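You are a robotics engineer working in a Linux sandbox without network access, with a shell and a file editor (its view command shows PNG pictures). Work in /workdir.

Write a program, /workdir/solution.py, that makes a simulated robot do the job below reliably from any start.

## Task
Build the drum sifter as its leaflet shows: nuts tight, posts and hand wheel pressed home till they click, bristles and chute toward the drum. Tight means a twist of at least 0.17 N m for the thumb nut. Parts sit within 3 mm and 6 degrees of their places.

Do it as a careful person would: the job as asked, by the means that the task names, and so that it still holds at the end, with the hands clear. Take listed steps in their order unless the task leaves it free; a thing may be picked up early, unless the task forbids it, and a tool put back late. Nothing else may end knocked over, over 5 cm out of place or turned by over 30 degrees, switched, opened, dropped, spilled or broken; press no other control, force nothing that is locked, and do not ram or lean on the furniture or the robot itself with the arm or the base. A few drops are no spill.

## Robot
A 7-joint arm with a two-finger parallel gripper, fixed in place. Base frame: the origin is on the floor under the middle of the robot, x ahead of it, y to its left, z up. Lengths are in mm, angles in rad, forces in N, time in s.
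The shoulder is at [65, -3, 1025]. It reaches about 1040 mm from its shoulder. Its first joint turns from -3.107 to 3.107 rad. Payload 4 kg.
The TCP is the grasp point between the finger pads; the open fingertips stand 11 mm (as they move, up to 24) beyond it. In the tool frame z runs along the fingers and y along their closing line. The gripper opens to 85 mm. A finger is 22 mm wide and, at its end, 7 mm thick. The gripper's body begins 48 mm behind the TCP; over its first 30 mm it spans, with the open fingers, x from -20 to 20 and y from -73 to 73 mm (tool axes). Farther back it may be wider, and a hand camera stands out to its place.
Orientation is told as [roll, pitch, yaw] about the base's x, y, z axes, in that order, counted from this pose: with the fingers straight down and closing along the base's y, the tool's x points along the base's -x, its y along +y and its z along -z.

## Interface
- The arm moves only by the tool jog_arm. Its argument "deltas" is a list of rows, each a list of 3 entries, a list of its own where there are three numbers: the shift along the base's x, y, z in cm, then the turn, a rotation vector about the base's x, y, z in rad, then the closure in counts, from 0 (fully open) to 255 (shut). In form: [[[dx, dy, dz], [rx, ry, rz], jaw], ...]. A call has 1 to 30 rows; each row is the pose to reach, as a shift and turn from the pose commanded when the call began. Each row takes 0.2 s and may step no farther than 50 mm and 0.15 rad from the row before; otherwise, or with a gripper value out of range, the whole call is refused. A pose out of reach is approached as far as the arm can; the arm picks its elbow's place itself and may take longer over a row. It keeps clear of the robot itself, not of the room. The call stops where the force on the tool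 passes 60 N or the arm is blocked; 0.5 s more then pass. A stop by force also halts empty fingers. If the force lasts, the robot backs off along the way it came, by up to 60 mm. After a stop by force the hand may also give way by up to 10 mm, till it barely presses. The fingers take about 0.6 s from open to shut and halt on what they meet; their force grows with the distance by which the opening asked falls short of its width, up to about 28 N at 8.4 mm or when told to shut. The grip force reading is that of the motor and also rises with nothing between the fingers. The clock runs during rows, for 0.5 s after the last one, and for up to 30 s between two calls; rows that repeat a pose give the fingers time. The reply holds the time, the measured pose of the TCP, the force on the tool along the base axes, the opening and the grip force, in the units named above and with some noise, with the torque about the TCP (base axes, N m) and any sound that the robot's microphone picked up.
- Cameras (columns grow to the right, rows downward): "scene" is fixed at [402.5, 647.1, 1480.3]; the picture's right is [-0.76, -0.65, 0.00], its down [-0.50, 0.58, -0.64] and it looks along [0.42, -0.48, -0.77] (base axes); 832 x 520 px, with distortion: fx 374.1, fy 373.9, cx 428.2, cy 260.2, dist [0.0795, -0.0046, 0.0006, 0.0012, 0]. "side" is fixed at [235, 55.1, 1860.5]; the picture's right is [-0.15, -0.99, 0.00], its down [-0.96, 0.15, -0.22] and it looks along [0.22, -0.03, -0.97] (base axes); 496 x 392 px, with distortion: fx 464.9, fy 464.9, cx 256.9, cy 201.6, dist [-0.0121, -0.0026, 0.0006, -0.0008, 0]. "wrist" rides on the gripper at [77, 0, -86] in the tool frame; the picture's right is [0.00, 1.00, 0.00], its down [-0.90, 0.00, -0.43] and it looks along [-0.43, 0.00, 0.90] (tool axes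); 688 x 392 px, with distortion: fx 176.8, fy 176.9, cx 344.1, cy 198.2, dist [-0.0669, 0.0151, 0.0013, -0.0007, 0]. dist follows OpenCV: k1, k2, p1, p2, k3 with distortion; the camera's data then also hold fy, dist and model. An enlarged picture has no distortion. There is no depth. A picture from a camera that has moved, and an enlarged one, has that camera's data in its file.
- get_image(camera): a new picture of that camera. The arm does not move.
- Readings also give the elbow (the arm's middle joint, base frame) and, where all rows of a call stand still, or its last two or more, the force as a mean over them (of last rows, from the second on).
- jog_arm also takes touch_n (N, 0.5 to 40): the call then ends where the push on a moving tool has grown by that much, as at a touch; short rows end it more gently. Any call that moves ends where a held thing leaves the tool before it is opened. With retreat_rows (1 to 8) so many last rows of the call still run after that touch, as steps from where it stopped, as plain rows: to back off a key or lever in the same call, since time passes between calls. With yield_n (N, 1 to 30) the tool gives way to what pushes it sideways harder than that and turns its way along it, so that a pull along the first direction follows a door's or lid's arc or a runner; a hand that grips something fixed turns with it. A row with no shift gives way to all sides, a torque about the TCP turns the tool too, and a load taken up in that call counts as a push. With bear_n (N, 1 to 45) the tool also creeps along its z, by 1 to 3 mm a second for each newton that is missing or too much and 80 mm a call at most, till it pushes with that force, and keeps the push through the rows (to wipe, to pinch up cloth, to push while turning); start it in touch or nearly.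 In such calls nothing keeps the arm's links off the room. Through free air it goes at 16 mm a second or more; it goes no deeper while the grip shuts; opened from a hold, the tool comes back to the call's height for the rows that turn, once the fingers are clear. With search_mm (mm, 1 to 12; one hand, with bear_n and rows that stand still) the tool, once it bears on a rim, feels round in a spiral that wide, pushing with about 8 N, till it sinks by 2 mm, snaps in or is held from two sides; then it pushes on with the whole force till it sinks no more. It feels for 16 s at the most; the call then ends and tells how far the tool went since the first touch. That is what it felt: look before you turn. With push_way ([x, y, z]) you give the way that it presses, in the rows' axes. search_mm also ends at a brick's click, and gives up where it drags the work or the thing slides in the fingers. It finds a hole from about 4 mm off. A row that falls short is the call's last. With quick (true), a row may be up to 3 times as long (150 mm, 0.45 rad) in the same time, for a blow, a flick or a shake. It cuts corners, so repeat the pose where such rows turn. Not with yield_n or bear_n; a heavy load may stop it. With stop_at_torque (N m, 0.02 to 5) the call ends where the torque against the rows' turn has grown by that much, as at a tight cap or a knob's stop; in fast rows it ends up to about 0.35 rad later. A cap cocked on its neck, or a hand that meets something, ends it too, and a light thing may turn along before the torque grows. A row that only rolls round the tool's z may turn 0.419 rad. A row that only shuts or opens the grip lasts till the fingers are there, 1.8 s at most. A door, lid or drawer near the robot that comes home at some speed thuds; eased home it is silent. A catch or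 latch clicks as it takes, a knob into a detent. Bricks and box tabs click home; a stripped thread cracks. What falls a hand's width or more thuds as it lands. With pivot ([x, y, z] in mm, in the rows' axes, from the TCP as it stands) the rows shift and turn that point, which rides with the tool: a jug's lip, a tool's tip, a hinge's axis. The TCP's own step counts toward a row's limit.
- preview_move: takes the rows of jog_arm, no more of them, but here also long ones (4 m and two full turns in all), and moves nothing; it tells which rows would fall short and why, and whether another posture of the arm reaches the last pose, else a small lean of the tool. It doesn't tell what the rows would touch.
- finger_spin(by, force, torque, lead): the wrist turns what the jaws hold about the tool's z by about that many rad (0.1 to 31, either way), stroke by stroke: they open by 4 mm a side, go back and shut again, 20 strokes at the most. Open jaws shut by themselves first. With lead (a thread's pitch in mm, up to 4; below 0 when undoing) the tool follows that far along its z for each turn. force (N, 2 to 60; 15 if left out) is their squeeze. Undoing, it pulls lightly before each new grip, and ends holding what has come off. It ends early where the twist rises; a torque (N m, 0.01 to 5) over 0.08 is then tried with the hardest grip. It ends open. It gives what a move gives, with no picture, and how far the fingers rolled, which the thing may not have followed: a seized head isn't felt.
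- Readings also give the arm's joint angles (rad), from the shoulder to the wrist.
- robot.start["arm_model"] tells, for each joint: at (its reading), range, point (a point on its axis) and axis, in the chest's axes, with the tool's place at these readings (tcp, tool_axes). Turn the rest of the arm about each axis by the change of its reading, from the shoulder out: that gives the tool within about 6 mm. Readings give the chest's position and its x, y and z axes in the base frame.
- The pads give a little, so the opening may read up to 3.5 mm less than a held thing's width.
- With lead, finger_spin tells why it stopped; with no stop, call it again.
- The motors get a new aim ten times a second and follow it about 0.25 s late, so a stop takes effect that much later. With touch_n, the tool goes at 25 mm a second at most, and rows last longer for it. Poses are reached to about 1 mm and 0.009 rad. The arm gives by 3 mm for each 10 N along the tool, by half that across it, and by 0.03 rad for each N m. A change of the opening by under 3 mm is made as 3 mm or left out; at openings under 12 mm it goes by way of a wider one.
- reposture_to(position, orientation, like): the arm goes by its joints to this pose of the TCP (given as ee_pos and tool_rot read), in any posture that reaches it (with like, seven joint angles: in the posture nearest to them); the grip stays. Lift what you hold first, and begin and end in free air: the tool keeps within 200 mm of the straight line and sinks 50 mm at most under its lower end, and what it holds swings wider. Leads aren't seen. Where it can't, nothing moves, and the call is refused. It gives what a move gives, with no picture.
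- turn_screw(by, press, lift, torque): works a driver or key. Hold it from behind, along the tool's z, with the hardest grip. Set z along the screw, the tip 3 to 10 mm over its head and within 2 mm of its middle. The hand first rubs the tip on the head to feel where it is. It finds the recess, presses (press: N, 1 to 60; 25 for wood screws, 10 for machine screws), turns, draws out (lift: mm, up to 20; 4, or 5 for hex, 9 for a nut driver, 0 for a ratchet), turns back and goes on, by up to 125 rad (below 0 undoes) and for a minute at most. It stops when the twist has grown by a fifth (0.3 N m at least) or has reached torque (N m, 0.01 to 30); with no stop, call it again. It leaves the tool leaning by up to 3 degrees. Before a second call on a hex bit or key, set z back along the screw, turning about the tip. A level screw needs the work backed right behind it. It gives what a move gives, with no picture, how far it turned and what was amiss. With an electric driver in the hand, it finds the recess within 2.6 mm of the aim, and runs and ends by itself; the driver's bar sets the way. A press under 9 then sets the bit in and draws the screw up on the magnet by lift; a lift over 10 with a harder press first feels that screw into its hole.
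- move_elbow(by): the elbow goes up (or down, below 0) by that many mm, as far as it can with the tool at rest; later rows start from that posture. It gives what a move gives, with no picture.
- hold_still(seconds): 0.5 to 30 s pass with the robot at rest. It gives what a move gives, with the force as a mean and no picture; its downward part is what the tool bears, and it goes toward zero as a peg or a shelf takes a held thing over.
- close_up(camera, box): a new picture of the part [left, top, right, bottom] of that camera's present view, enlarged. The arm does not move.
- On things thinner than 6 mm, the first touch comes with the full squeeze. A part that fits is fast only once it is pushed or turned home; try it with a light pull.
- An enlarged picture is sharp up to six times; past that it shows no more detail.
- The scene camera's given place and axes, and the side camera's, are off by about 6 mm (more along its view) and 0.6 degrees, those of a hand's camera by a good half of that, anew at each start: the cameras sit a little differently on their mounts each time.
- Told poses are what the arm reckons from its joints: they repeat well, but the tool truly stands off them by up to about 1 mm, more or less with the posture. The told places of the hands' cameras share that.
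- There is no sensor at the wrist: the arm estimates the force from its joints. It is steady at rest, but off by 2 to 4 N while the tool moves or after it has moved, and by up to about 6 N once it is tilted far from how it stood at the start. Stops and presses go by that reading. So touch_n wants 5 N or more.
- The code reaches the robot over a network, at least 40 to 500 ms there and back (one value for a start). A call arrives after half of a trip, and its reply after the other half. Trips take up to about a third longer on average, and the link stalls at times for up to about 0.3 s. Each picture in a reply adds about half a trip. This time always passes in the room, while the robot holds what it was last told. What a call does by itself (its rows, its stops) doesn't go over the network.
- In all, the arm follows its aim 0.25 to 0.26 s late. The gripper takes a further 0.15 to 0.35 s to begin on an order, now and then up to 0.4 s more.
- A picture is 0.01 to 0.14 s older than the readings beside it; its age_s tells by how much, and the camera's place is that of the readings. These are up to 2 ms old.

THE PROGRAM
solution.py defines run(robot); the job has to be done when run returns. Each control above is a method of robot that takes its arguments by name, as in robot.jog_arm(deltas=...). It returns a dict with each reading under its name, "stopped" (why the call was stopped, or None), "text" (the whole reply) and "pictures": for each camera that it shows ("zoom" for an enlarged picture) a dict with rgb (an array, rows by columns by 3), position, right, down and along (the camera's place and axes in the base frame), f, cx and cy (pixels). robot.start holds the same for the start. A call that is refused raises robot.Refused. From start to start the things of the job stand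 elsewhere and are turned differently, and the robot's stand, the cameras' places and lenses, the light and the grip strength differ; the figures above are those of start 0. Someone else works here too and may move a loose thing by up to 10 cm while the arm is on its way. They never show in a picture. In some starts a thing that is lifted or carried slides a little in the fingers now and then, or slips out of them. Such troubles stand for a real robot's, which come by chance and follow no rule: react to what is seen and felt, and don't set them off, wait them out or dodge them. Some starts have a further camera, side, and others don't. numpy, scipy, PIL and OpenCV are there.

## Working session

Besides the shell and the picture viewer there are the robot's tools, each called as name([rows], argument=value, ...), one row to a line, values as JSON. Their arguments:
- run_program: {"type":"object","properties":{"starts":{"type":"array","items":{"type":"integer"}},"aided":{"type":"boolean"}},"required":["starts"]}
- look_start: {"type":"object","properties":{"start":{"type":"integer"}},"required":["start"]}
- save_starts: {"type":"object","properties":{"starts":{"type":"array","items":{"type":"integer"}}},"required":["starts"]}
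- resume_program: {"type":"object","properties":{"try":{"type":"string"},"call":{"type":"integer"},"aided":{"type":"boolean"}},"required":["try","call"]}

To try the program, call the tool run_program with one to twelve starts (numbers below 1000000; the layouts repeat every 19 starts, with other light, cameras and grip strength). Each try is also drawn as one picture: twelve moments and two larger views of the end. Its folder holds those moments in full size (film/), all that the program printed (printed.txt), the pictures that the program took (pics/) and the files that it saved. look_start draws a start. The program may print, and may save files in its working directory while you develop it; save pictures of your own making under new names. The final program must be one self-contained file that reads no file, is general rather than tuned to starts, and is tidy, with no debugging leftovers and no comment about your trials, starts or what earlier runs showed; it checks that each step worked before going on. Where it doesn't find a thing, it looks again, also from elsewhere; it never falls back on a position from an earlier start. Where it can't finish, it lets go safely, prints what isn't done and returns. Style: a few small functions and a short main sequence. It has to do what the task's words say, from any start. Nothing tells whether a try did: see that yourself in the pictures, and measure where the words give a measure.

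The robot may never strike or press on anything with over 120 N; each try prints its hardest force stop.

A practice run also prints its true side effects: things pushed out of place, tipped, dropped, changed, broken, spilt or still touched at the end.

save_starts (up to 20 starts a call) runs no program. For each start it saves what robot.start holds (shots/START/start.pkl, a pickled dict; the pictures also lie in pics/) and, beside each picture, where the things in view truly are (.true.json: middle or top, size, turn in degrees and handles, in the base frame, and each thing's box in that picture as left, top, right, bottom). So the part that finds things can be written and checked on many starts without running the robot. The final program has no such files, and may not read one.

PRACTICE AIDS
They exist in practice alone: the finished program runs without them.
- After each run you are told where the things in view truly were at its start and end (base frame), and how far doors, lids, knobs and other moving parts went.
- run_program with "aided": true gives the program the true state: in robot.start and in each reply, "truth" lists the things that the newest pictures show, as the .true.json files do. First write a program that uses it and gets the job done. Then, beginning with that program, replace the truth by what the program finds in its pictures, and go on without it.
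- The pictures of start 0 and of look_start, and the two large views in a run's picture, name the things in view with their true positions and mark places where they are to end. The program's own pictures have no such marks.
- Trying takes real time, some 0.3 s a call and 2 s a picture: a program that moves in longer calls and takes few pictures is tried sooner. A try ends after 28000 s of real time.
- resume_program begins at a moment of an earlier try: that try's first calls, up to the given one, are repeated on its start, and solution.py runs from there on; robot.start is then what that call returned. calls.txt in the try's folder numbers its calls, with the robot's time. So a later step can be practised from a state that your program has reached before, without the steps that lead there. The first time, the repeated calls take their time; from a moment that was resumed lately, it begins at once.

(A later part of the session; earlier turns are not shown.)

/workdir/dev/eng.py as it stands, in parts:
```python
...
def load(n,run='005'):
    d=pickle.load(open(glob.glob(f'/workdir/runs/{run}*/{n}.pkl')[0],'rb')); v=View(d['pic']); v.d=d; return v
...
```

```bash
cd /workdir; cat src/70_plan.py src/80_job.py; cat dev/debug.py; cat sm.sh lg.sh
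```

```text
# ---------------------------------------------------------------- the kit, and ways to take its parts

Grip = namedtuple('Grip', 'tool width cost')
Plan = namedtuple('Plan', 'cost pose grip aim')


def grips(centre, yaw, width, depths, cost=0, lean=np.eye(4)):
    """Tool poses at a part: pads on both sides of centre, the tips so deep past it, at all angles about the pads' axis."""
    frames = product(shift(*centre) @ turn(z=yaw) @ lean @ steps_about('y', 24) @ DOWN, steps_about('z', 2))
    return [Grip(frame @ shift(z=depth - fingertip(width)), width, cost + 2 * k)
            for frame in frames for k, depth in enumerate(depths)]


def wall_grips(half_length):
    return [grip for centre, yaw in [((0, 47.7, 22), 0), ((half_length - 2.3, 0, 22), -pi / 2)]
            for grip in grips(centre, yaw, 3, (10,), lean=turn(x=-0.133))]


def fits_hand(shape, grip):
    """Whether only the pads touch the part."""
    points, boxes = apply(inv(grip.tool), shape.cloud)[:, None], hand_boxes(grip.width + 2)
    return not ((points > boxes[:, ::2]) & (points < boxes[:, 1::2])).all(2).any()


class Kind:
    """A kind of part: its places on the base, the turns that leave it alike, its grips, its way in and its overhang."""

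    def __init__(self, name, shape, places, twins, grips, entry, way=-UP, overhang=None):
        self.name, self.shape, self.places, self.twins = name, shape, places, twins
        self.entry, self.way, self.overhang = entry, way, overhang
        self.grips = [grip for grip in grips if fits_hand(shape, grip)]


class Part(Thing):
    def __init__(self, kind, place):
        super().__init__(kind.shape)
        self.kind, self.place = kind, place


HALVES, ROUND = steps_about('z', 2), steps_about('z', 24)
KIT = [
    Kind('long pan', LONG_PAN, [shift(-36, 0, PLATE)], HALVES, wall_grips(62), 20),
    Kind('short pan', SHORT_PAN, [shift(70, 0, PLATE)], HALVES, wall_grips(30), 20),
    Kind('stand', STAND, [shift(x, 0, PLATE) for x in (120, -120)], HALVES,
         grips((0, 0, 80), pi / 2, 18, (12, 6)) + grips((0, 0, 70), 0, 80, (6, 0, -3), 10), 136),
    Kind('drum', DRUM, [shift(z=112)], steps_about('x', 48), grips((90.5, 0, 0), 0, 8, (13, 9), lean=turn(y=0.1))
         + grips((-90.5, 0, 0), 0, 8, (13, 9), 3, turn(y=-0.1)), 22),
    Kind('keeper', KEEPER, [shift(x, 0, 118) for x in (120, -120)], about(shift(z=6), product(HALVES, RESTS[:2])),
         grips((0, 0, 6), pi / 2, 18, (2.5, 0, -2)) + grips((0, 0, 6), 0, 80, (2.5, 0, -2), 10), 35),
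    Kind('nut', NUT, [shift(x, y, 130) for x, y in RODS], ROUND, grips((0, 0, 10), 0, 23, (5, 2.5, 0.5)), 23),
    Kind('wheel', WHEEL, [shift(141, 0, 112) @ turn(y=pi / 2)], ROUND, grips((0, 0, 16), 0, 48, (8, 5, 2)), 31,
         np.array([-1.0, 0, 0])),
    Kind('post', POST, [shift(x, y, PLATE) for x, y in SOCKETS], ROUND,
         grips((0, 0, 110), 0, 14, (20, 12, 4)) + grips((0, 0, 80), 0, 14, (0, -2.5), 10), 28),
    Kind('brush', BRUSH, [shift(0, 68, 156)], about(shift(z=9), steps_about('y', 2)),
         grips((0, -13, 9), 0, 44, (5.5, 3, 0)), 22, overhang=(0, -1, 0)),
    Kind('hopper', HOPPER, [shift(-108, 0, 166)], np.eye(4)[None],
         grips((0, 0, 26), pi / 2, 56, (12, 6)) + grips((0, 0, 26), 0, 58, (12, 6), 12), 22, overhang=(1, 0, 0))]


def reach_costs(bench, relief, poses, grips, gap, rise):
    """The cost of each grip at each of the part's poses."""
    tools = product(poses, [grip.tool for grip in grips])
    widths = np.tile([grip.width for grip in grips], len(poses))
    lean = np.arccos(-tools[:, 2, 2].clip(-1, 1))
    costs = 8 * lean ** 2 + BAN * (lean > 1.07)
    for lift in (0, rise):
        if (costs < BAN).any():
            costs[costs < BAN] += bench.awkward(shift(z=lift) @ tools[costs < BAN]) / 2
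    for width in set(widths[costs < BAN]):
        chosen = (widths == width) & (costs < BAN)
        points = np.concatenate([hand(min(width + 2 * gap, OPEN)).cloud, hand(width).cloud[:400]])
        costs[chosen] += relief.crowding(tools[chosen], points)
    return costs.reshape(len(poses), -1)


def places(bench, part):
    """The poses in which the part is in its place, and no cost for any of them."""
    return bench.base.pose @ part.place @ part.kind.twins, 0


def parking(bench, part):
    """Poses at rest on the clear spot, and costs that favour the upright and the uncrowded."""
    rests = RESTS.copy()
    rests[:, :3, 3] = np.c_[-middles(part.shape, RESTS)[:, :2], bench.table - lowest(part.shape, RESTS)]
    poses = shift(*bench.spot[:2]) @ product(ROUND, rests)
    upright = (poses[:, 2, :3] @ part.kind.twins[:, :3, 2].T).max(1)
    return poses, (35 * (1 - upright) + bench.relief(part).crowding(shift(z=5) @ poses, part.shape.cloud[::4]))[:, None]


def plan(bench, part, aim, grips, whim):
    """The best grip to take the part from where it is to one of the aim's poses; a whim varies the choice."""
    relief, poses, (goals, extra) = bench.relief(part), part.pose @ part.kind.twins, aim(bench, part)
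    taking = reach_costs(bench, relief, poses, grips, 6, 90)
    taking += whim * RANDOM.random(taking.shape)
    leaving = reach_costs(bench, relief, goals, grips, 3.5, part.kind.entry) + extra
    costs = taking.min(0) + leaving.min(0) + [grip.cost for grip in grips]
    best = costs.argmin()
    log_plan(part, costs[best], grips[best], poses[taking[:, best].argmin()], goals[leaving[:, best].argmin()])  # dev
    return Plan(costs[best], poses[taking[:, best].argmin()], grips[best], aim)


def best_goal(bench, aim):
    """Of the aim's poses, the best one for the part as it is held; None if there is no room for the hand."""
    part = bench.held
    goals, extra = aim(bench, part)
    costs = reach_costs(bench, bench.relief(part), goals, [Grip(inv(bench.hold), bench.span, 0)], 3.5, part.kind.entry) + extra
    log('goal', costs.min())  # dev
    return goals[costs.argmin()] if costs.min() < BAN else None


def fitting_grips(part):
    """Nuts are turned about the tool's axis, and the wide grip would catch a keeper's stand."""
    suits = {NUT: lambda grip: grip.tool[2, 2] < -0.99, KEEPER: lambda grip: grip.width < 40}.get(part.shape, bool)
    return list(filter(suits, part.kind.grips))


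# ---------------------------------------------------------------- handling a part

def holding(bench):
    return abs(bench.arm.width - bench.span + 1) < 4 and bench.arm.width > 1.5 and 'left' not in bench.arm.stopped


def pick(bench, part, move):
    """Checks from right above that the part is still there, and grips it."""
    arm, shape, bench.span = bench.arm, part.shape, move.grip.width
    arm.grip(bench.span + 12)
    if not bench.travel(shift(z=60) @ move.pose @ move.grip.tool @ shift(z=-25)):
        return False
    view = bench.glance(part, part.middle, shape.radius + 35)
    pose = refine(shape, move.pose, [view], [1.5, 1.5, 1, 0, 0, 1 / shape.radius], reaches=(10, 6, 3, 2))
    log_found(part, [(pose, support(shape, pose, [view], 0.6))], [view], 'hover')  # dev
    if support(shape, pose, [view], 0.6) < 0.28:
        return False
    part.pose, tool = pose, pose @ move.grip.tool
    if arm.slide(tool @ shift(z=-25), 15, touch_n=10) and arm.slide(tool, 5, touch_n=8):
        arm.grip(0)
        if holding(bench):
            bench.held, bench.hold = part, shift(y=-place_of(inv(arm.pose) @ tool)[1]) @ inv(arm.pose) @ pose
            return True
    release(bench, 12)
    return False


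def release(bench, gap=7):
    """Opens a little and backs off. A part that has slipped out is reckoned to lie below."""
    arm, part = bench.arm, bench.held
    if part:
        part.pose, bench.held = arm.pose @ bench.hold, None
        if not holding(bench):
            part.pose = shift(z=bench.table - lowest(part.shape, part.pose)) @ part.pose
            log('LOST', part.kind.name, part.pose)  # dev
    arm.grip(bench.span + gap)
    arm.follow([*line(arm.pose, arm.pose @ shift(z=-30), 10), shift(z=20) @ arm.pose @ shift(z=-30)])


def measure_hold(bench):
    part, tool = bench.held, bench.arm.pose
    view = bench.glance(part, middles(part.shape, tool @ bench.hold), part.shape.radius + 25)
    pose, score = find_held(part.shape, part.pose, view, tool @ shift(z=fingertip(bench.span) - 8))
    if score > 0.2:
        bench.hold = inv(tool) @ pose


def align(bench):
    """Brings the held part before its place, by pictures of both. Returns the tool's target, if it gets there."""
    arm, part, off = bench.arm, bench.held, np.inf
    back = shift(*-bench.base.pose[:3, :3] @ part.kind.way * part.kind.entry)
    for attempt in range(5):
        if off > 2:
            goal = best_goal(bench, places)
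            if goal is None or not bench.travel(shift(z=15) @ back @ goal @ inv(bench.hold)):
                return None
            place, target = inv(bench.base.pose) @ goal, goal @ inv(bench.hold)
        if not holding(bench):
            return None
        base = bench.track_base((place_of(arm.pose) + middles(part.shape, target @ bench.hold)) / 2)
        if base is None and not attempt:
            bench.locate_base()
            continue
        measure_hold(bench)
        change = inv(target) @ (bench.base.pose if base is None else base) @ place @ inv(bench.hold)
        target, off = target @ change, max(norm(place_of(change)) / 2.5, norm(rotvec(change)) / 0.04)
        log('change', change)  # dev
        if off <= 2:
            arm.slide(back @ target, 8)
            if attempt and off < 1:
                return target
    return target if off <= 2 else None


def advance(arm, target, way, force, step=2.5):
    """Goes on along the way till it touches; tells how far short of the target it is."""
    arm.slide(shift(*way * 4) @ target, step, touch_n=force)
    log('short', (place_of(target) - place_of(arm.pose)) @ way)  # dev
    return (place_of(target) - place_of(arm.pose)) @ way


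def lay(bench, target, way, slack=2.5):
    """Brings the part to within a slack of the target; where it catches, feels for the way on."""
    arm = bench.arm
    for spiral in (2.5, 4, 0):
        if advance(arm, target, way, 6, 2) < slack:
            return True
        if spiral and holding(bench):
            arm.feel(way, 8, spiral)
            target = shift(*way * ((place_of(target) - place_of(arm.pose)) @ way)) @ arm.pose
    return False


def click(bench, target, way):
    """Presses the part home, ever harder, till it clicks."""
    arm, clicks = bench.arm, bench.arm.clicks
    if not lay(bench, target, way, 7):
        return False
    for _ in range(10):
        if arm.clicks == clicks and (place_of(arm.pose) - place_of(target)) @ way < 7:
            arm.slide(shift(*way * 2.5) @ arm.pose, 1)
    bench.held.mounted = arm.clicks > clicks
    return True


def screw(bench, target, way):
    """Sets the nut on its thread and spins it tight."""
    arm, nut = bench.arm, bench.held
    if not lay(bench, target, way, 9):
        return False
    station = [*place_of(arm.pose)[:2], (bench.base.pose @ nut.place)[2, 3] + 6 + fingertip(bench.span)]
    bench.held, nut.pose = None, bench.base.pose @ nut.place
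    for _ in range(7):
        arm.note(arm.robot.finger_spin(by=21, force=20, torque=0.25, lead=1))
        nut.mounted = 'twist' in arm.stopped
        if nut.mounted:
            break
        arm.grip(bench.span + 10)
        arm.straighten()
        arm.slide(shift(*station - place_of(arm.pose)) @ arm.pose, 3, touch_n=6)
    return True


FASTENED = {NUT: screw, WHEEL: click, POST: click}


def fit_in(bench, short):
    """Puts the held part in its place; short is how far it has to go if it is part of the way in already."""
    arm, part = bench.arm, bench.held
    way = bench.base.pose[:3, :3] @ part.kind.way
    for attempt in range(3):
        target = align(bench) if attempt or short is None else shift(*way * short) @ arm.pose
        if target is None or part.shape is NUT and bench.hold[2, 2] > -0.99:
            return False
        if FASTENED.get(part.shape, lay)(bench, target, way):
            if part.kind.overhang:  # with the pins against the back of its holes, it can't sag
                arm.slide(shift(*bench.base.pose[:3, :3] @ part.kind.overhang * 2.5) @ arm.pose, 0.6)
            return True
        arm.slide(shift(*-way * part.kind.entry) @ target, 5, touch_n=8)
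    return False


def park(bench):
    """Sets the held part down on the clear spot."""
    for _ in range(2):
        goal = best_goal(bench, parking) if holding(bench) else None
        if goal is None or not bench.travel(shift(z=30) @ goal @ inv(bench.hold)):
            continue
        target = goal @ inv(bench.hold)
        measure_hold(bench)
        if norm(rotvec(target @ bench.hold @ inv(goal))) < 0.15:
            break
    if goal is not None and holding(bench):
        bench.arm.slide(shift(z=20) @ goal @ inv(bench.hold), 8)
        advance(bench.arm, shift(z=-3) @ goal @ inv(bench.hold), -UP, 5, 1.5)
    elif holding(bench):
        bench.travel(shift(*bench.spot[:2], bench.table + 200) @ DOWN)
        bench.arm.slide(shift(z=-200) @ bench.arm.pose, 4, touch_n=6)


# ---------------------------------------------------------------- the job

def offset(bench, part):
    """How far the part is from its place: across its way in, short along it, and by angle."""
    poses = inv(bench.base.pose) @ part.pose @ part.kind.twins
    axis = {NUT: 2, POST: 2, WHEEL: 2, DRUM: 0}.get(part.shape)
    angles = norm(rotvec(inv(part.place) @ poses), axis=1) if axis is None else np.arccos(
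        (poses[:, :3, axis] @ part.place[:3, axis]).clip(-1, 1))
    error = middles(part.shape, part.place) - middles(part.shape, poses[angles.argmin()])
    short = error @ part.kind.way
    return norm(error - short * part.kind.way), short, angles.min()


def install(bench, part):
    """Brings one part to its place, by way of the clear spot where no one grip will do."""
    for attempt in range(10):
        if not bench.locate(part):
            return False
        across, short, angle = offset(bench, part)
        log('offset', part.kind.name, across, short, angle)  # dev
        if TRUTH and across < 9: log_truth(bench.arm.robot)  # dev
        part.mounted = np.hypot(across, short) < 3 and angle < 0.1 and part.shape not in FASTENED
        if part.mounted:
            return True
        started = part.shape in FASTENED and across < 4 and short < part.kind.entry and angle < 0.2
        move = plan(bench, part, places, fitting_grips(part), attempt)
        if move.cost > BAN and not started:
            move = plan(bench, part, parking, part.kind.grips, attempt)
        if move.cost > BAN or not pick(bench, part, move):
            continue
        if not started:
            bench.arm.slide(shift(z=35) @ bench.arm.pose, 8)
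        if holding(bench) and (move.aim is parking or not fit_in(bench, short if started else None)):
            park(bench)
        release(bench)
        if part.mounted:
            part.pose = bench.base.pose @ part.place
            return True
        if offset(bench, part)[0] < 10:
            bench.track_base(part.middle)
    return False


def survey(bench):
    """Finds the base and the parts, the largest first."""
    for _ in range(3):
        pictures = bench.sweep()
        if bench.find_base(pictures):
            bench.parts = [Part(kind, place) for kind in KIT for place in kind.places]
            bench.find_parts(pictures, sorted(bench.parts, key=lambda part: -part.shape.radius * (part.shape is not POST)))
            keep_survey(bench, pictures)  # dev
            return True
    return False


def run(robot):
    bench = Bench(Arm(robot))
    if RESUME: resume(bench)  # dev
    if not bench.parts and not survey(bench):
        print('Not done: the base was not found.')
        return
    bench.spot = bench.parts[0].middle if bench.spot is None else bench.spot
    if LIMIT == 0: return finish_log(bench)  # dev
    for part in bench.parts:
        if skipped(bench, part): continue  # dev
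        log('==== PART', part.kind.name, part.place); note_time()  # dev
        if not install(bench, part):
            print(f'Not done: the {part.kind.name} and all after it.')
            break
    bench.arm.slide(shift(z=1050 - bench.arm.pose[2, 3]) @ bench.arm.pose, 40)
    finish_log(bench)  # dev


# ---- development aids
import pickle, time, traceback, re, resource
LIMIT = 99
_L = dict(n=0, t=0, lines=[], t0=time.time(), ims=[], quiet=False)
def _f(a):
    if isinstance(a, np.ndarray) and a.shape == (4, 4):
        return '<%.1f %.1f %.1f | %.3f %.3f %.3f>' % (*a[:3, 3], *rotvec(a))
    if isinstance(a, (float, np.floating)): return '%.3g' % a
    if isinstance(a, np.ndarray): return str(a.round(1).tolist())
    return str(a)
def log(*a):
    with open('log.txt', 'a') as f: f.write('%5.0f ' % _L['t'] + ' '.join(map(_f, a)) + '\n')
def note_time(): log('real', round(time.time() - _L['t0']), 'cpu', round(time.process_time()), 'MB', resource.getrusage(0).ru_maxrss // 1024)
def log_reply(r):
    _L['t'] = r['time_s']; _L['n'] += 1
    ex = [l for l in r['text'].split('\n') if l and not l.startswith(('time_s', 'ee_pos', 'tool_rot', 'force:', 'moment:', 'gripper_width', 'grip_force', 'joint', 'elbow', 'chest', 'mean force'))]
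    who = [f.name for f in traceback.extract_stack()[-7:-2] if f.name not in ('follow', 'run', 'install', 'slide')][-2:]
    log('  .', '/'.join(who), r['ee_pos'], 'F', r['force'], 'w', r['gripper_width'], 'q', np.array(r['joint angles'])[[2, 4, 5, 6]], ' '.join(ex).replace('; the commanded pose is now the measured one', '').replace(": the force on the tool changed by as much as was asked; the commanded pose now lies on the row's line, as far along as the tool got", ' TOUCH').replace('the tool went since the first touch', 'went')[:230] if _L['n'] > 1 else '')
def _draw(v, pairs, tag):
    im = np.ascontiguousarray(v.rgb[:, :, ::-1])
    for (sh, T), col in zip(pairs, [(0, 255, 0), (0, 0, 255), (255, 0, 255)]):
        if T is None: continue
        for u in outline(sh, v, inv(v.camera) @ T)[1]: cv2.circle(im, tuple(np.round(u * 16).astype(int)), 9, col, -1, cv2.LINE_AA, 4)
    k = len(_L['ims']); _L['ims'].append(k)
    cv2.putText(im, f'{k} {tag}', (3, 18), 0, .65, (0, 0, 0), 4); cv2.putText(im, f'{k} {tag}', (3, 18), 0, .65, (255, 255, 255), 1)
    cv2.imwrite('d%03d.jpg' % k, im, [cv2.IMWRITE_JPEG_QUALITY, 88])
    return k
def _name(t): return t.kind.name if hasattr(t, 'kind') else 'base'
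def _slim(v): return dict(rgb=v.rgb, f=v.f, middle=v.middle, told=v.told, camera=v.camera, screens=v.screens.astype('f4'), fingers=v.fingers)
def log_found(thing, found, views, reach):
    best = max(found[::-1], key=lambda f: f[1]); ks = []
    if reach:
        ks = [_draw(v, [(thing.shape, best[0])], '%s %s %.2f' % (_name(thing), _f(reach), best[1])) for v in views]
        pickle.dump(dict(name=_name(thing), was=thing.pose, found=found, views=[_slim(v) for v in views]), open('v%03d.pkl' % ks[0], 'wb'))
    d = '' if thing.pose is None or best[0] is None else middles(thing.shape, best[0]) - thing.middle
    log('found', _name(thing), reach, [round(float(f[1]), 2) for f in found], best[0], 'moved', d, 'pics', ks)
def log_hold(shape, T, view, pads, found):
    b = int(np.argmax([f[1] for f in found])); name = [k.name for k in KIT if k.shape is shape][0]
    k = _draw(view, [(shape, found[b][0])], 'hold %s %.2f' % (name, found[b][1]))
    pickle.dump(dict(name=name, was=T, found=found, pads=pads, views=[_slim(view)]), open('v%03d.pkl' % k, 'wb'))
    log('hold', b, '%.2f/%.2f' % (found[0][1], max(f[1] for f in found[1:])), inv(pads) @ found[b][0] @ inv(T) @ pads, 'pic', k)
_STARTS = [[270.4, 372.0, 990.1], [133.3, 439.5, 1017.4], [276.7, 386.4, 1008.4], [435.9, 175.4, 995.2], [267.8, 359.8, 1058.6], [483.6, 249.0, 1055.0], [162.5, 429.8, 1057.1], [234.8, 378.4, 1085.1], [459.3, 26.4, 1032.0], [469.8, 43.4, 1089.0], [473.1, -41.2, 1035.8], [520.1, 55.9, 988.2], [278.5, 415.4, 1044.2], [510.9, 23.4, 1032.8], [535.3, 55.6, 1020.3], [273.3, 355.6, 1029.1], [75.0, 453.7, 992.0], [366.1, 371.0, 1008.5], [122.5, 443.1, 1071.8]]
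ONLY = {}
def skipped(bench, part):
    k = int(norm(np.array(_STARTS) - bench.arm.robot.start['ee_pos'], axis=1).argmin())
    return k in ONLY and part.kind.name.split()[-1] not in ONLY[k]
def log_plan(part, cost, grip, pose, goal):
    a, b = pose @ grip.tool, goal @ grip.tool
    log('plan', cost, 'w', grip.width, 'gc', grip.cost, 'lean', np.degrees(np.arccos(-np.clip([a[2, 2], b[2, 2]], -1, 1))), 'q', posture(np.array([a, b]))[:, 2:])
def keep(name, views): pickle.dump([_slim(v) for v in views], open(name + '.pkl', 'wb'))
def keep_survey(bench, pictures):
    pickle.dump(dict(pictures=pictures, mount=bench.mount, wood=bench.wood, base=bench.base.pose, leaflet=bench.leaflet.pose, clutter=bench.clutter.astype('u1'), camera=bench.arm.camera,
                     parts=[(p.kind.name, p.pose) for p in bench.parts]), open('survey.pkl', 'wb'))
TRUTH = False
def finish_log(bench):
    for k in range(4 * TRUTH): log_truth(bench.arm.robot); bench.arm.note(bench.arm.robot.hold_still(seconds=30))
    note_time(); print('robot s', round(_L['t']), 'real', round(time.time() - _L['t0']))
RESUME = None
def resume(bench):
    run, done = RESUME; s = pickle.load(open(f'/workdir/runs/{run}/survey.pkl', 'rb'))
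    bench.mount, bench.wood, bench.base.pose, bench.leaflet.pose, bench.clutter = s['mount'], s['wood'], s['base'], s['leaflet'], s['clutter'].astype('f4')
    bench.table = s['base'][2, 3]; bench.parts = [Part(kind, place) for kind in KIT for place in kind.places]
    for k, (p, (_, T)) in enumerate(zip(bench.parts, s['parts'])): p.pose, p.mounted = T, k in done
    bench.spot = bench.parts[0].middle; bench.move_base(bench.base.pose); keep_survey(bench, [])
    global skipped
    skipped = lambda bench, part: part.mounted or bench.parts.index(part) < max(done)
def log_truth(robot, names=('brush', 'hopper')):
    r = robot.get_image(camera='wrist')
    log('truth', [(t['name'].split()[-1], t['centre'], t['tilt']) for t in r.get('truth', []) if t['name'].split()[-1] in names])
#!/bin/bash
# sm.sh RUN... : one line per part
for r in "$@"; do echo "== $r $(grep -h ' real ' /workdir/runs/$r/log.txt | tail -1) | $(tr '\n' ' ' < /workdir/runs/$r/printed.txt | cut -c1-300)"; python3 - $r <<'P'
import sys,re
out=[];cur=''
for l in open(f'/workdir/runs/{sys.argv[1]}/log.txt'):
    w=l.split(); t=w[0]
    if 'PART' in l: out.append(cur); cur='%s %s:'%(t,l.split('PART ')[1].split(' <')[0].replace(' pan',''))
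    elif w[1]=='short': cur+=' s%.0f'%float(w[2])
    elif w[1]=='offset':
        a,s,g=map(float,w[-3:]); cur+=' [%.1f %.1f %.2f]'%(a,s,g) if a<15 else ' @'
    elif w[1]=='LOST': cur+=' LOST'
    elif w[1]=='plan' and float(w[2])>25: cur+=' p%.0f'%float(w[2])
    elif w[1]=='goal' and float(w[2])>25: cur+=' g%.0f'%float(w[2])
    elif w[1]=='hold' and w[2] not in '01': cur+=' H'
    elif w[1]=='truth': cur+=' T'+re.sub(r"[\[\]\(\)',]|\.0",'',l.split('truth ')[1].strip())
    elif w[1]=='found':
        m=re.search(r'found (\D+?) (\S+) \[([^\]]*)\]',l); sc=max(map(float,m[3].split(',')))
        if m[2]=='hover' and sc<.33: cur+=' hov%.2f'%sc
        elif m[2]=='track' and sc<.17: cur+=' trk'
        elif m[2]=='260': cur+=' wide%.2f'%sc
        elif m[2]=='None' and sc<.3: cur+=' %s%.2f'%(m[1],sc)
        elif m[2][0].isdigit() and sc<.37: cur+=' low%.2f'%sc
    elif w[1]=='.':
        if 'heard' in l: cur+=' '+re.search(r'heard: (\w+)',l)[1]
        if 'feel' in w[2]: cur+=' feel'
        if 'rolled' in l: cur+=' r%.0f'%float(re.search(r'rolled: (\S+)',l)[1])+('!' if 'twist' in l else '?' if 'stopped' in l else '')
        if 'park/advance' in w[2]: cur+=' PARK'
        if 'limit' in l or 'blocked' in l: cur+=' FORCE@'+t
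        if 'out of reach' in l and 'straighten' not in w[2] and 'sweep' not in w[2]: cur+=' oor@'+t
        if w[2].endswith('pick') and 'TOUCH' in l: cur+=' picktouch@'+t
print(' | '.join(out+[cur]))
P
done
#!/bin/bash
# lg.sh run from to [grep -v pattern]
awk -v a=$2 -v b=$3 '$1>=a && $1<=b' /workdir/runs/$1/log.txt | grep -v "${4:-circle/travel\| real \|pick/grip\|pick/travel\|base track\| change \|release\|<module>\|fit_in/align}" | sed 's/\.0\b//g; s/0\.000/0/g; s/, /,/g' | cut -c1-${5:-190}
```

```bash
cd /workdir; cat dev/lib.py dev/pics.py dev/cr.py; ls runs | tail -30; ./sm.sh 019_start1 019_start4 019_start6 019_start13 019_start14
```

```text
import glob,pickle,json,time,sys
for _f in sorted(glob.glob('/workdir/src/*.py')): exec(compile(open(_f).read(),_f,'exec'))
np.set_printoptions(precision=3,suppress=True,linewidth=170)
D=pi/180
def log(*a): pass
log_hold=log_found=log
import os
os.system('rm -f /workdir/pics/a.png')
def survey_of(s,mount=np.eye(4)):
    d=pickle.load(open(f'/workdir/sv/{s}.pkl','rb')); P=[v['pic'] for v in d['views']]; w=wood_of(P); return [View(p,mount,w) for p in P]
def truth_of(s):
    T={}
    for f in glob.glob(f'/workdir/shots/{s%19}/pics/*.true.json'):
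        for t in json.load(open(f))['things']: T[(t['name'],tuple(t['centre']))]=t
    return [T[k] for k in sorted(T)]
NAMES={'long catch pan':LONG_PAN,'short catch pan':SHORT_PAN,'drum stand':STAND,'axle keeper':KEEPER,'mesh drum':DRUM,'drum brush':BRUSH,'feed hopper':HOPPER,'thumb nut':NUT,'hand wheel':WHEEL,'metal post':POST}
def draw(v,pairs,k=1,col=(255,255,0)):
    im=cv2.resize(v.rgb[:,:,::-1],None,fx=k,fy=k,interpolation=cv2.INTER_CUBIC)
    for sh,T in pairs:
        for u in (outline(sh,v,inv(v.camera)@T)[1]+.5)*k-.5: cv2.circle(im,tuple(np.round(u*16).astype(int)),int(8*k**.5),col,-1,cv2.LINE_AA,4)
    return im
def crop(v,sh,T,size=(330,260),kmax=4,pad=30):
    uv=np.clip(v.pixels(apply(inv(v.camera)@T,sh.corners)),0,v.rgb.shape[1::-1]); c=(uv.max(0)+uv.min(0))/2; ext=np.ptp(uv,axis=0)+pad
    k=min(size[0]/ext[0],size[1]/ext[1],kmax); return cv2.getRectSubPix(draw(v,[(sh,T)],k),size,tuple(c*k))
def label(im,t): cv2.putText(im,t,(3,14),0,.45,(0,0,0),3); cv2.putText(im,t,(3,14),0,.45,(255,255,255),1); return im
def sheet(ims,cols,f='a'):
    ims=list(ims); h=max(i.shape[0] for i in ims); w=max(i.shape[1] for i in ims)
    ims=[cv2.copyMakeBorder(i,0,h-i.shape[0],0,w-i.shape[1],0) for i in ims]
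    while len(ims)%cols: ims.append(ims[0]*0)
    cv2.imwrite(f'/workdir/pics/{f}.png',np.vstack([np.hstack(ims[i:i+cols]) for i in range(0,len(ims),cols)]))
KINDS={k.name:k.shape for k in KIT}; KINDS['base']=BASE
def unslim(d,wood):
    v=View(dict(rgb=d['rgb'],f=d['f'],cx=d['middle'][0],cy=d['middle'][1],position=d['told'][:3,3],right=d['told'][:3,0],down=d['told'][:3,1],along=d['told'][:3,2]),inv(d['told'])@d['camera'],wood)
    v.screens=d['screens'].astype(float); v.fingers=d.get('fingers',len(hand(18).walls)); return v
def survey(r): return pickle.load(open(f'/workdir/runs/{r}/survey.pkl','rb'))
def case(r,k):
    d=pickle.load(open(f'/workdir/runs/{r}/v{k:03d}.pkl','rb')); w=survey(r)['wood']; d['views']=[unslim(v,w) for v in d['views']]; d['shape']=KINDS[d['name']]; return d
def F(a): return '<%.1f %.1f %.1f | %.3f %.3f %.3f>' % (*a[:3, 3], *rotvec(a))
import sys,cv2,numpy as np,os
r=sys.argv[1]; cols=int(sys.argv[2]); ims=[cv2.imread(f'/workdir/runs/{r}/d{int(k):03d}.jpg') for k in sys.argv[3:]]
w=min(688,1500//cols); ims=[cv2.resize(i,(w,w*392//688),interpolation=cv2.INTER_AREA) for i in ims]
while len(ims)%cols: ims.append(ims[0]*0)
cv2.imwrite('/workdir/pics/a.png',np.vstack([np.hstack(ims[i:i+cols]) for i in range(0,len(ims),cols)]))
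from lib import *
r=sys.argv[1]; cols=int(sys.argv[2]); ims=[]
for k in sys.argv[3:]:
    if ':' in k: r,k=k.split(':')
    d=case(r,int(k)); T,s=max(d['found'][::-1],key=lambda f:f[1])
    for v in d['views']: ims.append(label(crop(v,d['shape'],T,(1500//cols,1200//cols),4,40),f'{k} {s:.2f}'))
sheet(ims,cols)
014_start10
014_start11
014_start12
014_start13
014_start14
014_start15
014_start16
014_start17
014_start18
015_start3
015_start5
016_start12
016_start3
016_start5
017_start12
017_start13
017_start14
017_start15
017_start17
017_start3
017_start7
018_start1
018_start13
018_start14
018_start7
019_start1
019_start13
019_start14
019_start4
019_start6
== 019_start1   543 real 589 cpu 141 MB 514 | Not done: the brush and all after it. robot s 543 real 589 
 | 120 post: low0.34 @ s1 snap | 196 post: @ s2 snap | 244 post: low0.35 @ s2 snap | 288 post: @ s3 snap | 330 brush: @ p1010 p1050 @ p1010 p1050 @ p1010 p1050 @ p1010 p1050 @ p1010 p1050 @ p1010 p1050 @ p1010 p1050 @ p1010 p1050 @ p1010 p1050 @ p1010 p1050 Tbrush 457 -55 756 19 hopper 330 437 787 0 Tbrush 457 -55 756 19 hopper 330 437 787 0 Tbrush 457 -55 756 19 hopper 330 437 787 0 Tbrush 457 -55 756 19 hopper 330 437 787 0
== 019_start4  1712 real 1755 cpu 173 MB 509 | Not done: the nut and all after it. robot s 1712 real 1755 
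 | 96 long: @ s1 [0.9 -0.7 0.00] Tbrush 552 -101 758 0 hopper 375 431 787 0 | 166 short: @ s1 [1.2 0.0 0.01] Tbrush 552 -101 758 0 hopper 375 431 787 0 | 216 stand: @ s111 feel s1 [0.7 -0.3 0.00] Tbrush 552 -101 758 0 hopper 375 431 787 0 | 271 stand: @ H s124 feel s122 feel s108 s124 feel s-1 [0.2 -0.1 0.00] Tbrush 552 -101 758 0 hopper 375 431 787 0 | 369 drum: @ s1 [1.4 0.6 0.00] Tbrush 552 -101 758 0 hopper 375 431 787 0 | 411 keeper: @ @ s10 feel s-0 [1.2 0.4 0.00] Tbrush 552 -101 758 0 hopper 375 431 787 0 | 493 keeper: @ p1010 PARK s3 @ s0 [0.5 0.4 0.01] Tbrush 552 -101 758 0 hopper 375 431 787 0 | 570 nut: @ LOST @ s6 r14 r16 r8! | 815 nut: @ s6 r16 r16 r7! | 1031 nut: @ p1000 PARK s4 @ trk s6 r16 r16 r6! | 1277 nut: @ p1020 p40 g35 PARK s3 @ p1020 p36 g35 PARK s2 @ p1020 p35 g35 PARK s2 @ p1020 p36 g35 PARK s3 @ p1020 p36 g35 PARK s2 @ p1020 p37 g35 PARK s2 @ p1020 p36 g35 PARK s3 @ p1020 p37 g35 PARK s2 @ p1020 p36 g35 PARK s2 @ p1020 p37 g35 PARK s2 Tbrush 552 -101 758 0 hopper 375 431 787 0 Tbrush 552 -101 758 0 hopper 375 431 787 0 Tbrush 552 -101 758 0 hopper 375 431 787 0 Tbrush 552 -101 758 0 hopper 375 431 787 0
== 019_start6  2187 real 2282 cpu 233 MB 531 | robot s 2187 real 2282 
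 | 102 long: @ s-2 [0.9 -0.0 0.00] Tbrush 510 -152 758 0 hopper 278 364 763 31 | 172 short: @ s-0 [0.6 0.1 0.01] Tbrush 510 -152 758 0 hopper 278 364 763 31 | 216 stand: @ s111 feel s1 [0.6 -0.3 0.01] Tbrush 510 -152 758 0 hopper 278 364 763 31 | 272 stand: @ s-0 [0.5 -0.8 0.01] Tbrush 510 -152 758 0 hopper 278 364 763 31 | 323 drum: @ s1 @ s-4 @ trk low0.03 wide0.07 low0.09 trk s0 trk [0.9 1.4 0.01] Tbrush 510 -152 758 0 hopper 278 364 763 31 | 467 keeper: @ s1 [0.8 0.2 0.01] Tbrush 510 -152 758 0 hopper 278 364 763 31 | 508 keeper: @ s10 feel s-1 [0.9 0.2 0.01] Tbrush 510 -152 758 0 hopper 278 364 763 31 | 553 nut: @ trk low0.18 wide0.18 low0.15 trk s6 r16 r16 r7! | 802 nut: @ s5 r16 r16 r7! | 1033 nut: @ trk low0.18 wide0.19 low0.18 trk s6 r17 r16 r6! | 1275 nut: @ p1000 PARK s3 @ trk low0.19 wide0.19 low0.19 trk s7 r15 r16 r8! | 1575 wheel: @ trk low0.17 wide0.18 low0.18 trk s20 snap feel s2 | 1661 post: @ s1 snap | 1709 post: @ trk low0.15 wide0.16 low0.15 trk s2 snap | 1778 post: low0.30 wide0.55 @ s1 snap | 1833 post: @ s1 snap | 1874 brush: @ @ trk low0.18 wide0.15 low0.18 trk s4 feel s-2 trk [2.4 -0.7 0.00] Tbrush 581 95 905 0 hopper 278 364 763 31 | 1991 hopper: @ trk low0.12 wide0.14 low0.11 trk s1 trk [0.4 0.7 0.03] Tbrush 581 95 905 0 hopper 525 202 907 2 Tbrush 581 95 905 0 hopper 525 202 907 2 Tbrush 581 95 905 0 hopper 525 202 907 2 Tbrush 581 95 905 0 hopper 525 202 907 2 Tbrush 581 95 905 0 hopper 525 202 907 2
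== 019_start13   554 real 598 cpu 132 MB 533 | robot s 554 real 598 
 | 122 post: @ s2 snap | 195 post: @ s2 snap | 243 post: @ s2 snap | 287 post: @ s2 snap | 332 brush: @ s0 [0.5 -0.5 0.00] Tbrush 579 44 905 0 hopper 327 349 787 0 | 376 hopper: @ s1 [0.2 0.9 0.00] Tbrush 579 44 905 0 hopper 526 152 907 1 Tbrush 579 44 905 0 hopper 526 152 907 1 Tbrush 579 44 905 0 hopper 526 152 907 1 Tbrush 579 44 905 0 hopper 526 152 907 1 Tbrush 579 44 905 0 hopper 526 152 907 1
== 019_start14   835 real 783 cpu 151 MB 507 | robot s 835 real 783 
 | 122 post: @ LOST low0.29 wide0.43 @ p1010 p98 g83 PARK s6 wide0.47 @ s2 snap | 312 post: @ s2 snap | 358 post: @ s3 snap | 402 post: @ s1 snap | 444 brush: @ LOST wide0.67 @ LOST @ s13 feel s0 [3.3 -1.1 0.05] Tbrush 629 145 905 0 hopper 408 567 761 29 s-1 [1.3 -0.7 0.00] Tbrush 629 144 905 1 hopper 408 567 761 29 | 606 hopper: @ trk trk H trk s-0 [1.8 -0.6 0.15] Tbrush 629 144 905 1 hopper 576 252 906 8 s2 [2.0 0.4 0.09] Tbrush 629 144 905 1 hopper 575 252 907 5 Tbrush 629 144 905 1 hopper 575 252 907 5 Tbrush 629 144 905 1 hopper 575 252 907 5 Tbrush 629 144 905 1 hopper 575 252 907 5 Tbrush 629 144 905 1 hopper 575 252 907 5
```

```bash
cd /workdir; grep -n "found brush\|plan" runs/019_start1/log.txt | sed -n '5,12p' | cut -c1-260; grep -n "found nut\|plan\|goal" runs/019_start4/log.txt | tail -12 | cut -c1-260; cd dev; python3 pics.py 019_start1 2 $(grep "found brush" ../runs/019_start1/log.txt | sed -n 2p | sed 's/.*pics \[//; s/\]//; s/,//')
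```

```text
176:  294 plan 0 w 14 gc 0 lean [0.0, 0.0] q [[0.0, 1.0, 1.7, 1.4], [-0.0, 1.0, -1.3, 1.4]]
207:  338 found brush 118 [0.63, 0.61] <444.6 -55.9 741.1 | -0.224 -0.236 1.577> moved [-0.3, -0.2, -0.2] pics [29, 30]
209:  338 plan 1.01e+03 w 44 gc 0 lean [22.5, 15.0] q [[1.3, 0.4, 3.0, 2.2], [-0.2, 1.4, 2.1, 1.1]]
210:  338 plan 1.05e+03 w 44 gc 0 lean [61.7, 30.0] q [[0.8, 1.3, 3.1, 1.7], [1.0, 0.6, 0.8, 2.1]]
213:  347 found brush 118 [0.6, 0.61] <444.4 -56.0 740.8 | -0.228 -0.231 1.577> moved [-0.2, -0.0, -0.4] pics [31, 32]
215:  347 plan 1.01e+03 w 44 gc 0 lean [22.3, 15.0] q [[1.3, 0.4, 3.0, 2.2], [-0.2, 1.4, 2.1, 1.1]]
216:  347 plan 1.05e+03 w 44 gc 0 lean [61.4, 30.0] q [[-1.1, 1.1, -2.9, 1.9], [1.0, 0.6, 0.8, 2.1]]
219:  355 found brush 118 [0.59, 0.59] <439.4 -56.5 758.8 | -2.048 2.018 -0.342> moved [0.4, -0.5, 1.5] pics [33, 34]
682: 1500 found nut hover [0.75] <398.0 200.3 750.7 | -1.773 -0.714 -1.773> moved [-0.1, 0.2, 0.4] pics [140]
687: 1508 goal 35.1
697: 1524 found nut 53.8 [0.65, 0.65] <405.2 197.5 750.1 | -1.034 -1.311 -1.034> moved [-0.7, -0.5, -0.6] pics [142, 143]
699: 1524 plan 1.02e+03 w 23 gc 0 lean [90.0, 0.0] q [[-0.8, 2.0, -2.0, 1.0], [-0.0, 1.1, -1.5, 1.4]]
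700: 1524 plan 36.5 w 23 gc 0 lean [0.0, 0.0] q [[0.0, 0.5, 1.9, 2.0], [0.0, 0.5, 1.3, 2.0]]
703: 1531 found nut hover [0.73] <404.4 199.0 750.6 | -1.397 1.075 1.397> moved [-1.0, 1.5, 0.5] pics [144]
708: 1538 goal 35.1
720: 1560 found nut 53.8 [0.67, 0.68] <401.3 212.4 751.1 | 1.034 1.312 -1.034> moved [-0.9, -0.3, 0.0] pics [146, 147]
722: 1560 plan 1.02e+03 w 23 gc 0 lean [90.0, 0.0] q [[1.1, 1.6, -0.5, 1.6], [-0.0, 1.1, -1.5, 1.4]]
723: 1560 plan 37.3 w 23 gc 0 lean [0.0, 0.0] q [[0.0, 0.5, 1.9, 2.0], [0.0, 0.5, 0.0, 2.0]]
726: 1566 found nut hover [0.74] <400.7 213.8 751.4 | 1.022 1.318 -1.022> moved [-0.6, 1.4, 0.3] pics [148]
731: 1574 goal 35.1
```

View /workdir/pics/a.png

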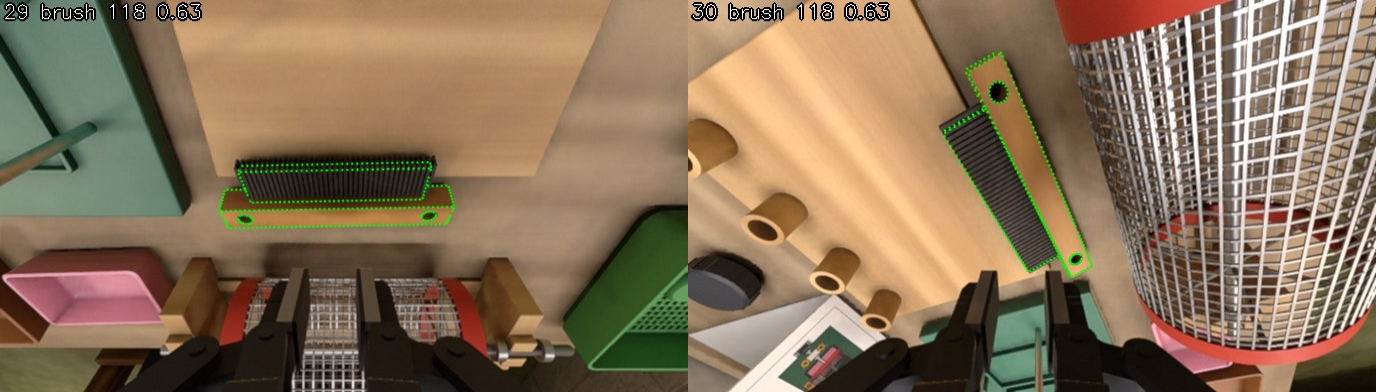

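```bash
cd /workdir; ls runs/*/survey.pkl | tr '\n' ' '; ls dev; cat dev/t8.py; python3 - <<'E'
import json,glob
f=sorted(glob.glob('/workdir/shots/4/pics/*.true.json'))[0]
d=json.load(open(f))
for t in d['things']: print({k:v for k,v in t.items() if k!='box'})
E
```

```text
runs/013_start0/survey.pkl runs/013_start1/survey.pkl runs/013_start2/survey.pkl runs/013_start3/survey.pkl runs/013_start4/survey.pkl runs/013_start5/survey.pkl runs/013_start6/survey.pkl runs/013_start7/survey.pkl runs/013_start8/survey.pkl runs/013_start9/survey.pkl runs/014_start10/survey.pkl runs/014_start11/survey.pkl runs/014_start12/survey.pkl runs/014_start13/survey.pkl runs/014_start14/survey.pkl runs/014_start15/survey.pkl runs/014_start16/survey.pkl runs/014_start17/survey.pkl runs/014_start18/survey.pkl runs/015_start3/survey.pkl runs/015_start5/survey.pkl runs/016_start12/survey.pkl runs/016_start3/survey.pkl runs/016_start5/survey.pkl runs/017_start12/survey.pkl runs/017_start13/survey.pkl runs/017_start14/survey.pkl runs/017_start17/survey.pkl runs/017_start3/survey.pkl runs/018_start1/survey.pkl runs/018_start13/survey.pkl runs/018_start14/survey.pkl runs/018_start7/survey.pkl runs/019_start1/survey.pkl runs/019_start13/survey.pkl runs/019_start14/survey.pkl runs/019_start4/survey.pkl runs/019_start6/survey.pkl bad.py
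base.py
c1.py
c2.py
c3.py
c4.py
c5.py
c6.py
c7.py
cal.pkl
cal0.npy
colors.pkl
colors.py
cr.py
debug.py
eng.py
exp.py
g1.py
h1.py
h2.py
kin.py
lib.py
m1.py
m2.py
m3.py
mh.py
mont.py
ortho.py
pics.py
rel.py
run.py
t1.py
t10.py
t2.py
t3.py
t4.py
t5.py
t6.py
t7.py
t8.py
t9.py
from lib import *
cal=pickle.load(open('cal.pkl','rb'))
ORDER=[('mesh drum',1),('drum stand',2),('feed hopper',1),('long catch pan',1),('short catch pan',1),('drum brush',1),('axle keeper',2),('hand wheel',1),('metal post',4),('thumb nut',4)]
for s in map(int,sys.argv[1:]):
    m,B=cal[s]; V=survey_of(s,m); t=time.time(); z=B[2,3]+2
    def screen(sh,T):
        for v in V:
            v.screen(sh,T)
            if sh is not BASE: v.erase(sh,T)
    screen(BASE,B)
    L,sc=find(LEAFLET,V,[z],lambda T:(norm(T[:,:3,3]-B[:3,3],axis=1)<400)&(T[:,:3,1]@B[:3,1]>.95)); screen(LEAFLET,L)
    line='%d L%.2f %s'%(s,sc,(inv(B)@L)[:2,3].round()); TR=truth_of(s); res=[('BASE',B),('LEAFLET',L)]; k=0
    P=[t for t in TR if t['name']=='metal post']; a,b=sorted([np.array(t['centre']) for t in P],key=lambda c:-c[1]); TR+=[dict(name='metal post',centre=b+(b-a)*k) for k in (1,2)]
    for n,c in ORDER:
        sh=NAMES[n]; got=[]; line+=' |'+n.split()[-1][:4]
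        def ok(T):
            c=middles(sh,T); p=apply(inv(B),c); r=(abs(p[:,0])<650)&(abs(p[:,1])<350)
            for g in got: r&=norm(c-g,axis=1)>20
            return r
        for k in range(c):
            T,sc=find(sh,V,[z,z+9],ok)
            if T is None: line+=' none'; continue
            e=min(norm(middles(sh,T)-t['centre']) for t in TR if t['name']==n); got.append(middles(sh,T))
            line+=' %d'%(sc*100)+('' if e<12 else '!%d'%e); screen(sh,T); res.append((n,T))
            if e>=12:
                vs=sorted([v for v in V if v.bares(sh,T[None])[0] or v.shows(middles(sh,inv(v.camera)@T))],key=lambda v:-support(sh,T,[v]))
                for j,v in enumerate(vs[:1]): cv2.imwrite(f'/tmp/bad_{s}_{n[-4:]}{k}_{j}.png',label(crop(v,sh,T,(240,200),3,60),f'{s} {n} {sc:.2f} z{lowest(sh,T):.0f}'))
    print(line,' t',round(time.time()-t),flush=True)
    pickle.dump(res,open(f'/tmp/found{s}.pkl','wb'))
{'name': 'long catch pan', 'centre': [404.0, 204.0, 755.0], 'size': [124.0, 100.0, 30.0], 'yaw': -89.0, 'tilt': 0, 'foot_top_z': [740.0, 770.0]}
{'name': 'short catch pan', 'centre': [389.0, 82.0, 755.0], 'size': [60.0, 100.0, 30.0], 'yaw': -89.0, 'tilt': 0, 'foot_top_z': [740.0, 770.0]}
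{'name': 'drum stand', 'centre': [606.0, 488.0, 799.0], 'size': [18.0, 80.0, 100.0], 'yaw': -93.0, 'tilt': 0, 'foot_top_z': [749.0, 849.0]}
{'name': 'axle keeper', 'centre': [710.0, 462.0, 746.0], 'size': [18.0, 80.0, 12.0], 'yaw': -157.0, 'tilt': 0, 'foot_top_z': [740.0, 752.0]}
{'name': 'drum stand', 'centre': [604.0, 439.0, 799.0], 'size': [18.0, 80.0, 100.0], 'yaw': -93.0, 'tilt': 0, 'foot_top_z': [749.0, 849.0]}
{'name': 'axle keeper', 'centre': [487.0, 380.0, 755.0], 'size': [18.0, 80.0, 12.0], 'yaw': 171.0, 'tilt': 0, 'foot_top_z': [749.0, 761.0]}
{'name': 'mesh drum', 'centre': [375.0, -143.0, 802.0], 'size': [104.0, 104.0, 296.0], 'yaw': -179.0, 'tilt': 90, 'foot_top_z': [741.0, 863.0]}
{'name': 'drum brush', 'centre': [552.0, -101.0, 758.0], 'size': [148.0, 44.0, 18.0], 'yaw': -90.0, 'tilt': 0, 'foot_top_z': [749.0, 767.0]}
{'name': 'feed hopper', 'centre': [375.0, 431.0, 787.0], 'size': [56.0, 144.0, 78.0], 'yaw': 14.0, 'tilt': 0, 'foot_top_z': [748.0, 826.0]}
{'name': 'thumb nut', 'centre': [457.0, 532.0, 751.0], 'size': [23.0, 23.0, 15.0], 'yaw': 28.0, 'tilt': 90, 'foot_top_z': [736.0, 766.0]}
{'name': 'thumb nut', 'centre': [549.0, 394.0, 756.0], 'size': [23.0, 23.0, 15.0], 'yaw': -128.0, 'tilt': 0, 'foot_top_z': [749.0, 764.0]}
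{'name': 'thumb nut', 'centre': [526.0, 452.0, 756.0], 'size': [23.0, 23.0, 15.0], 'yaw': -27.0, 'tilt': 0, 'foot_top_z': [749.0, 764.0]}
{'name': 'thumb nut', 'centre': [625.0, 552.0, 747.0], 'size': [23.0, 23.0, 15.0], 'yaw': -124.0, 'tilt': 0, 'foot_top_z': [740.0, 755.0]}
{'name': 'hand wheel', 'centre': [820.0, -162.0, 752.0], 'size': [48.0, 48.0, 25.0], 'yaw': 172.0, 'tilt': 0, 'foot_top_z': [740.0, 765.0]}
{'name': 'metal post', 'centre': [658.0, -49.0, 824.0], 'size': [14.0, 14.0, 150.0], 'yaw': -90.0, 'tilt': 0, 'foot_top_z': [749.0, 899.0]}
{'name': 'metal post', 'centre': [658.0, -99.0, 824.0], 'size': [14.0, 14.0, 150.0], 'yaw': -90.0, 'tilt': 0, 'foot_top_z': [749.0, 899.0]}
```

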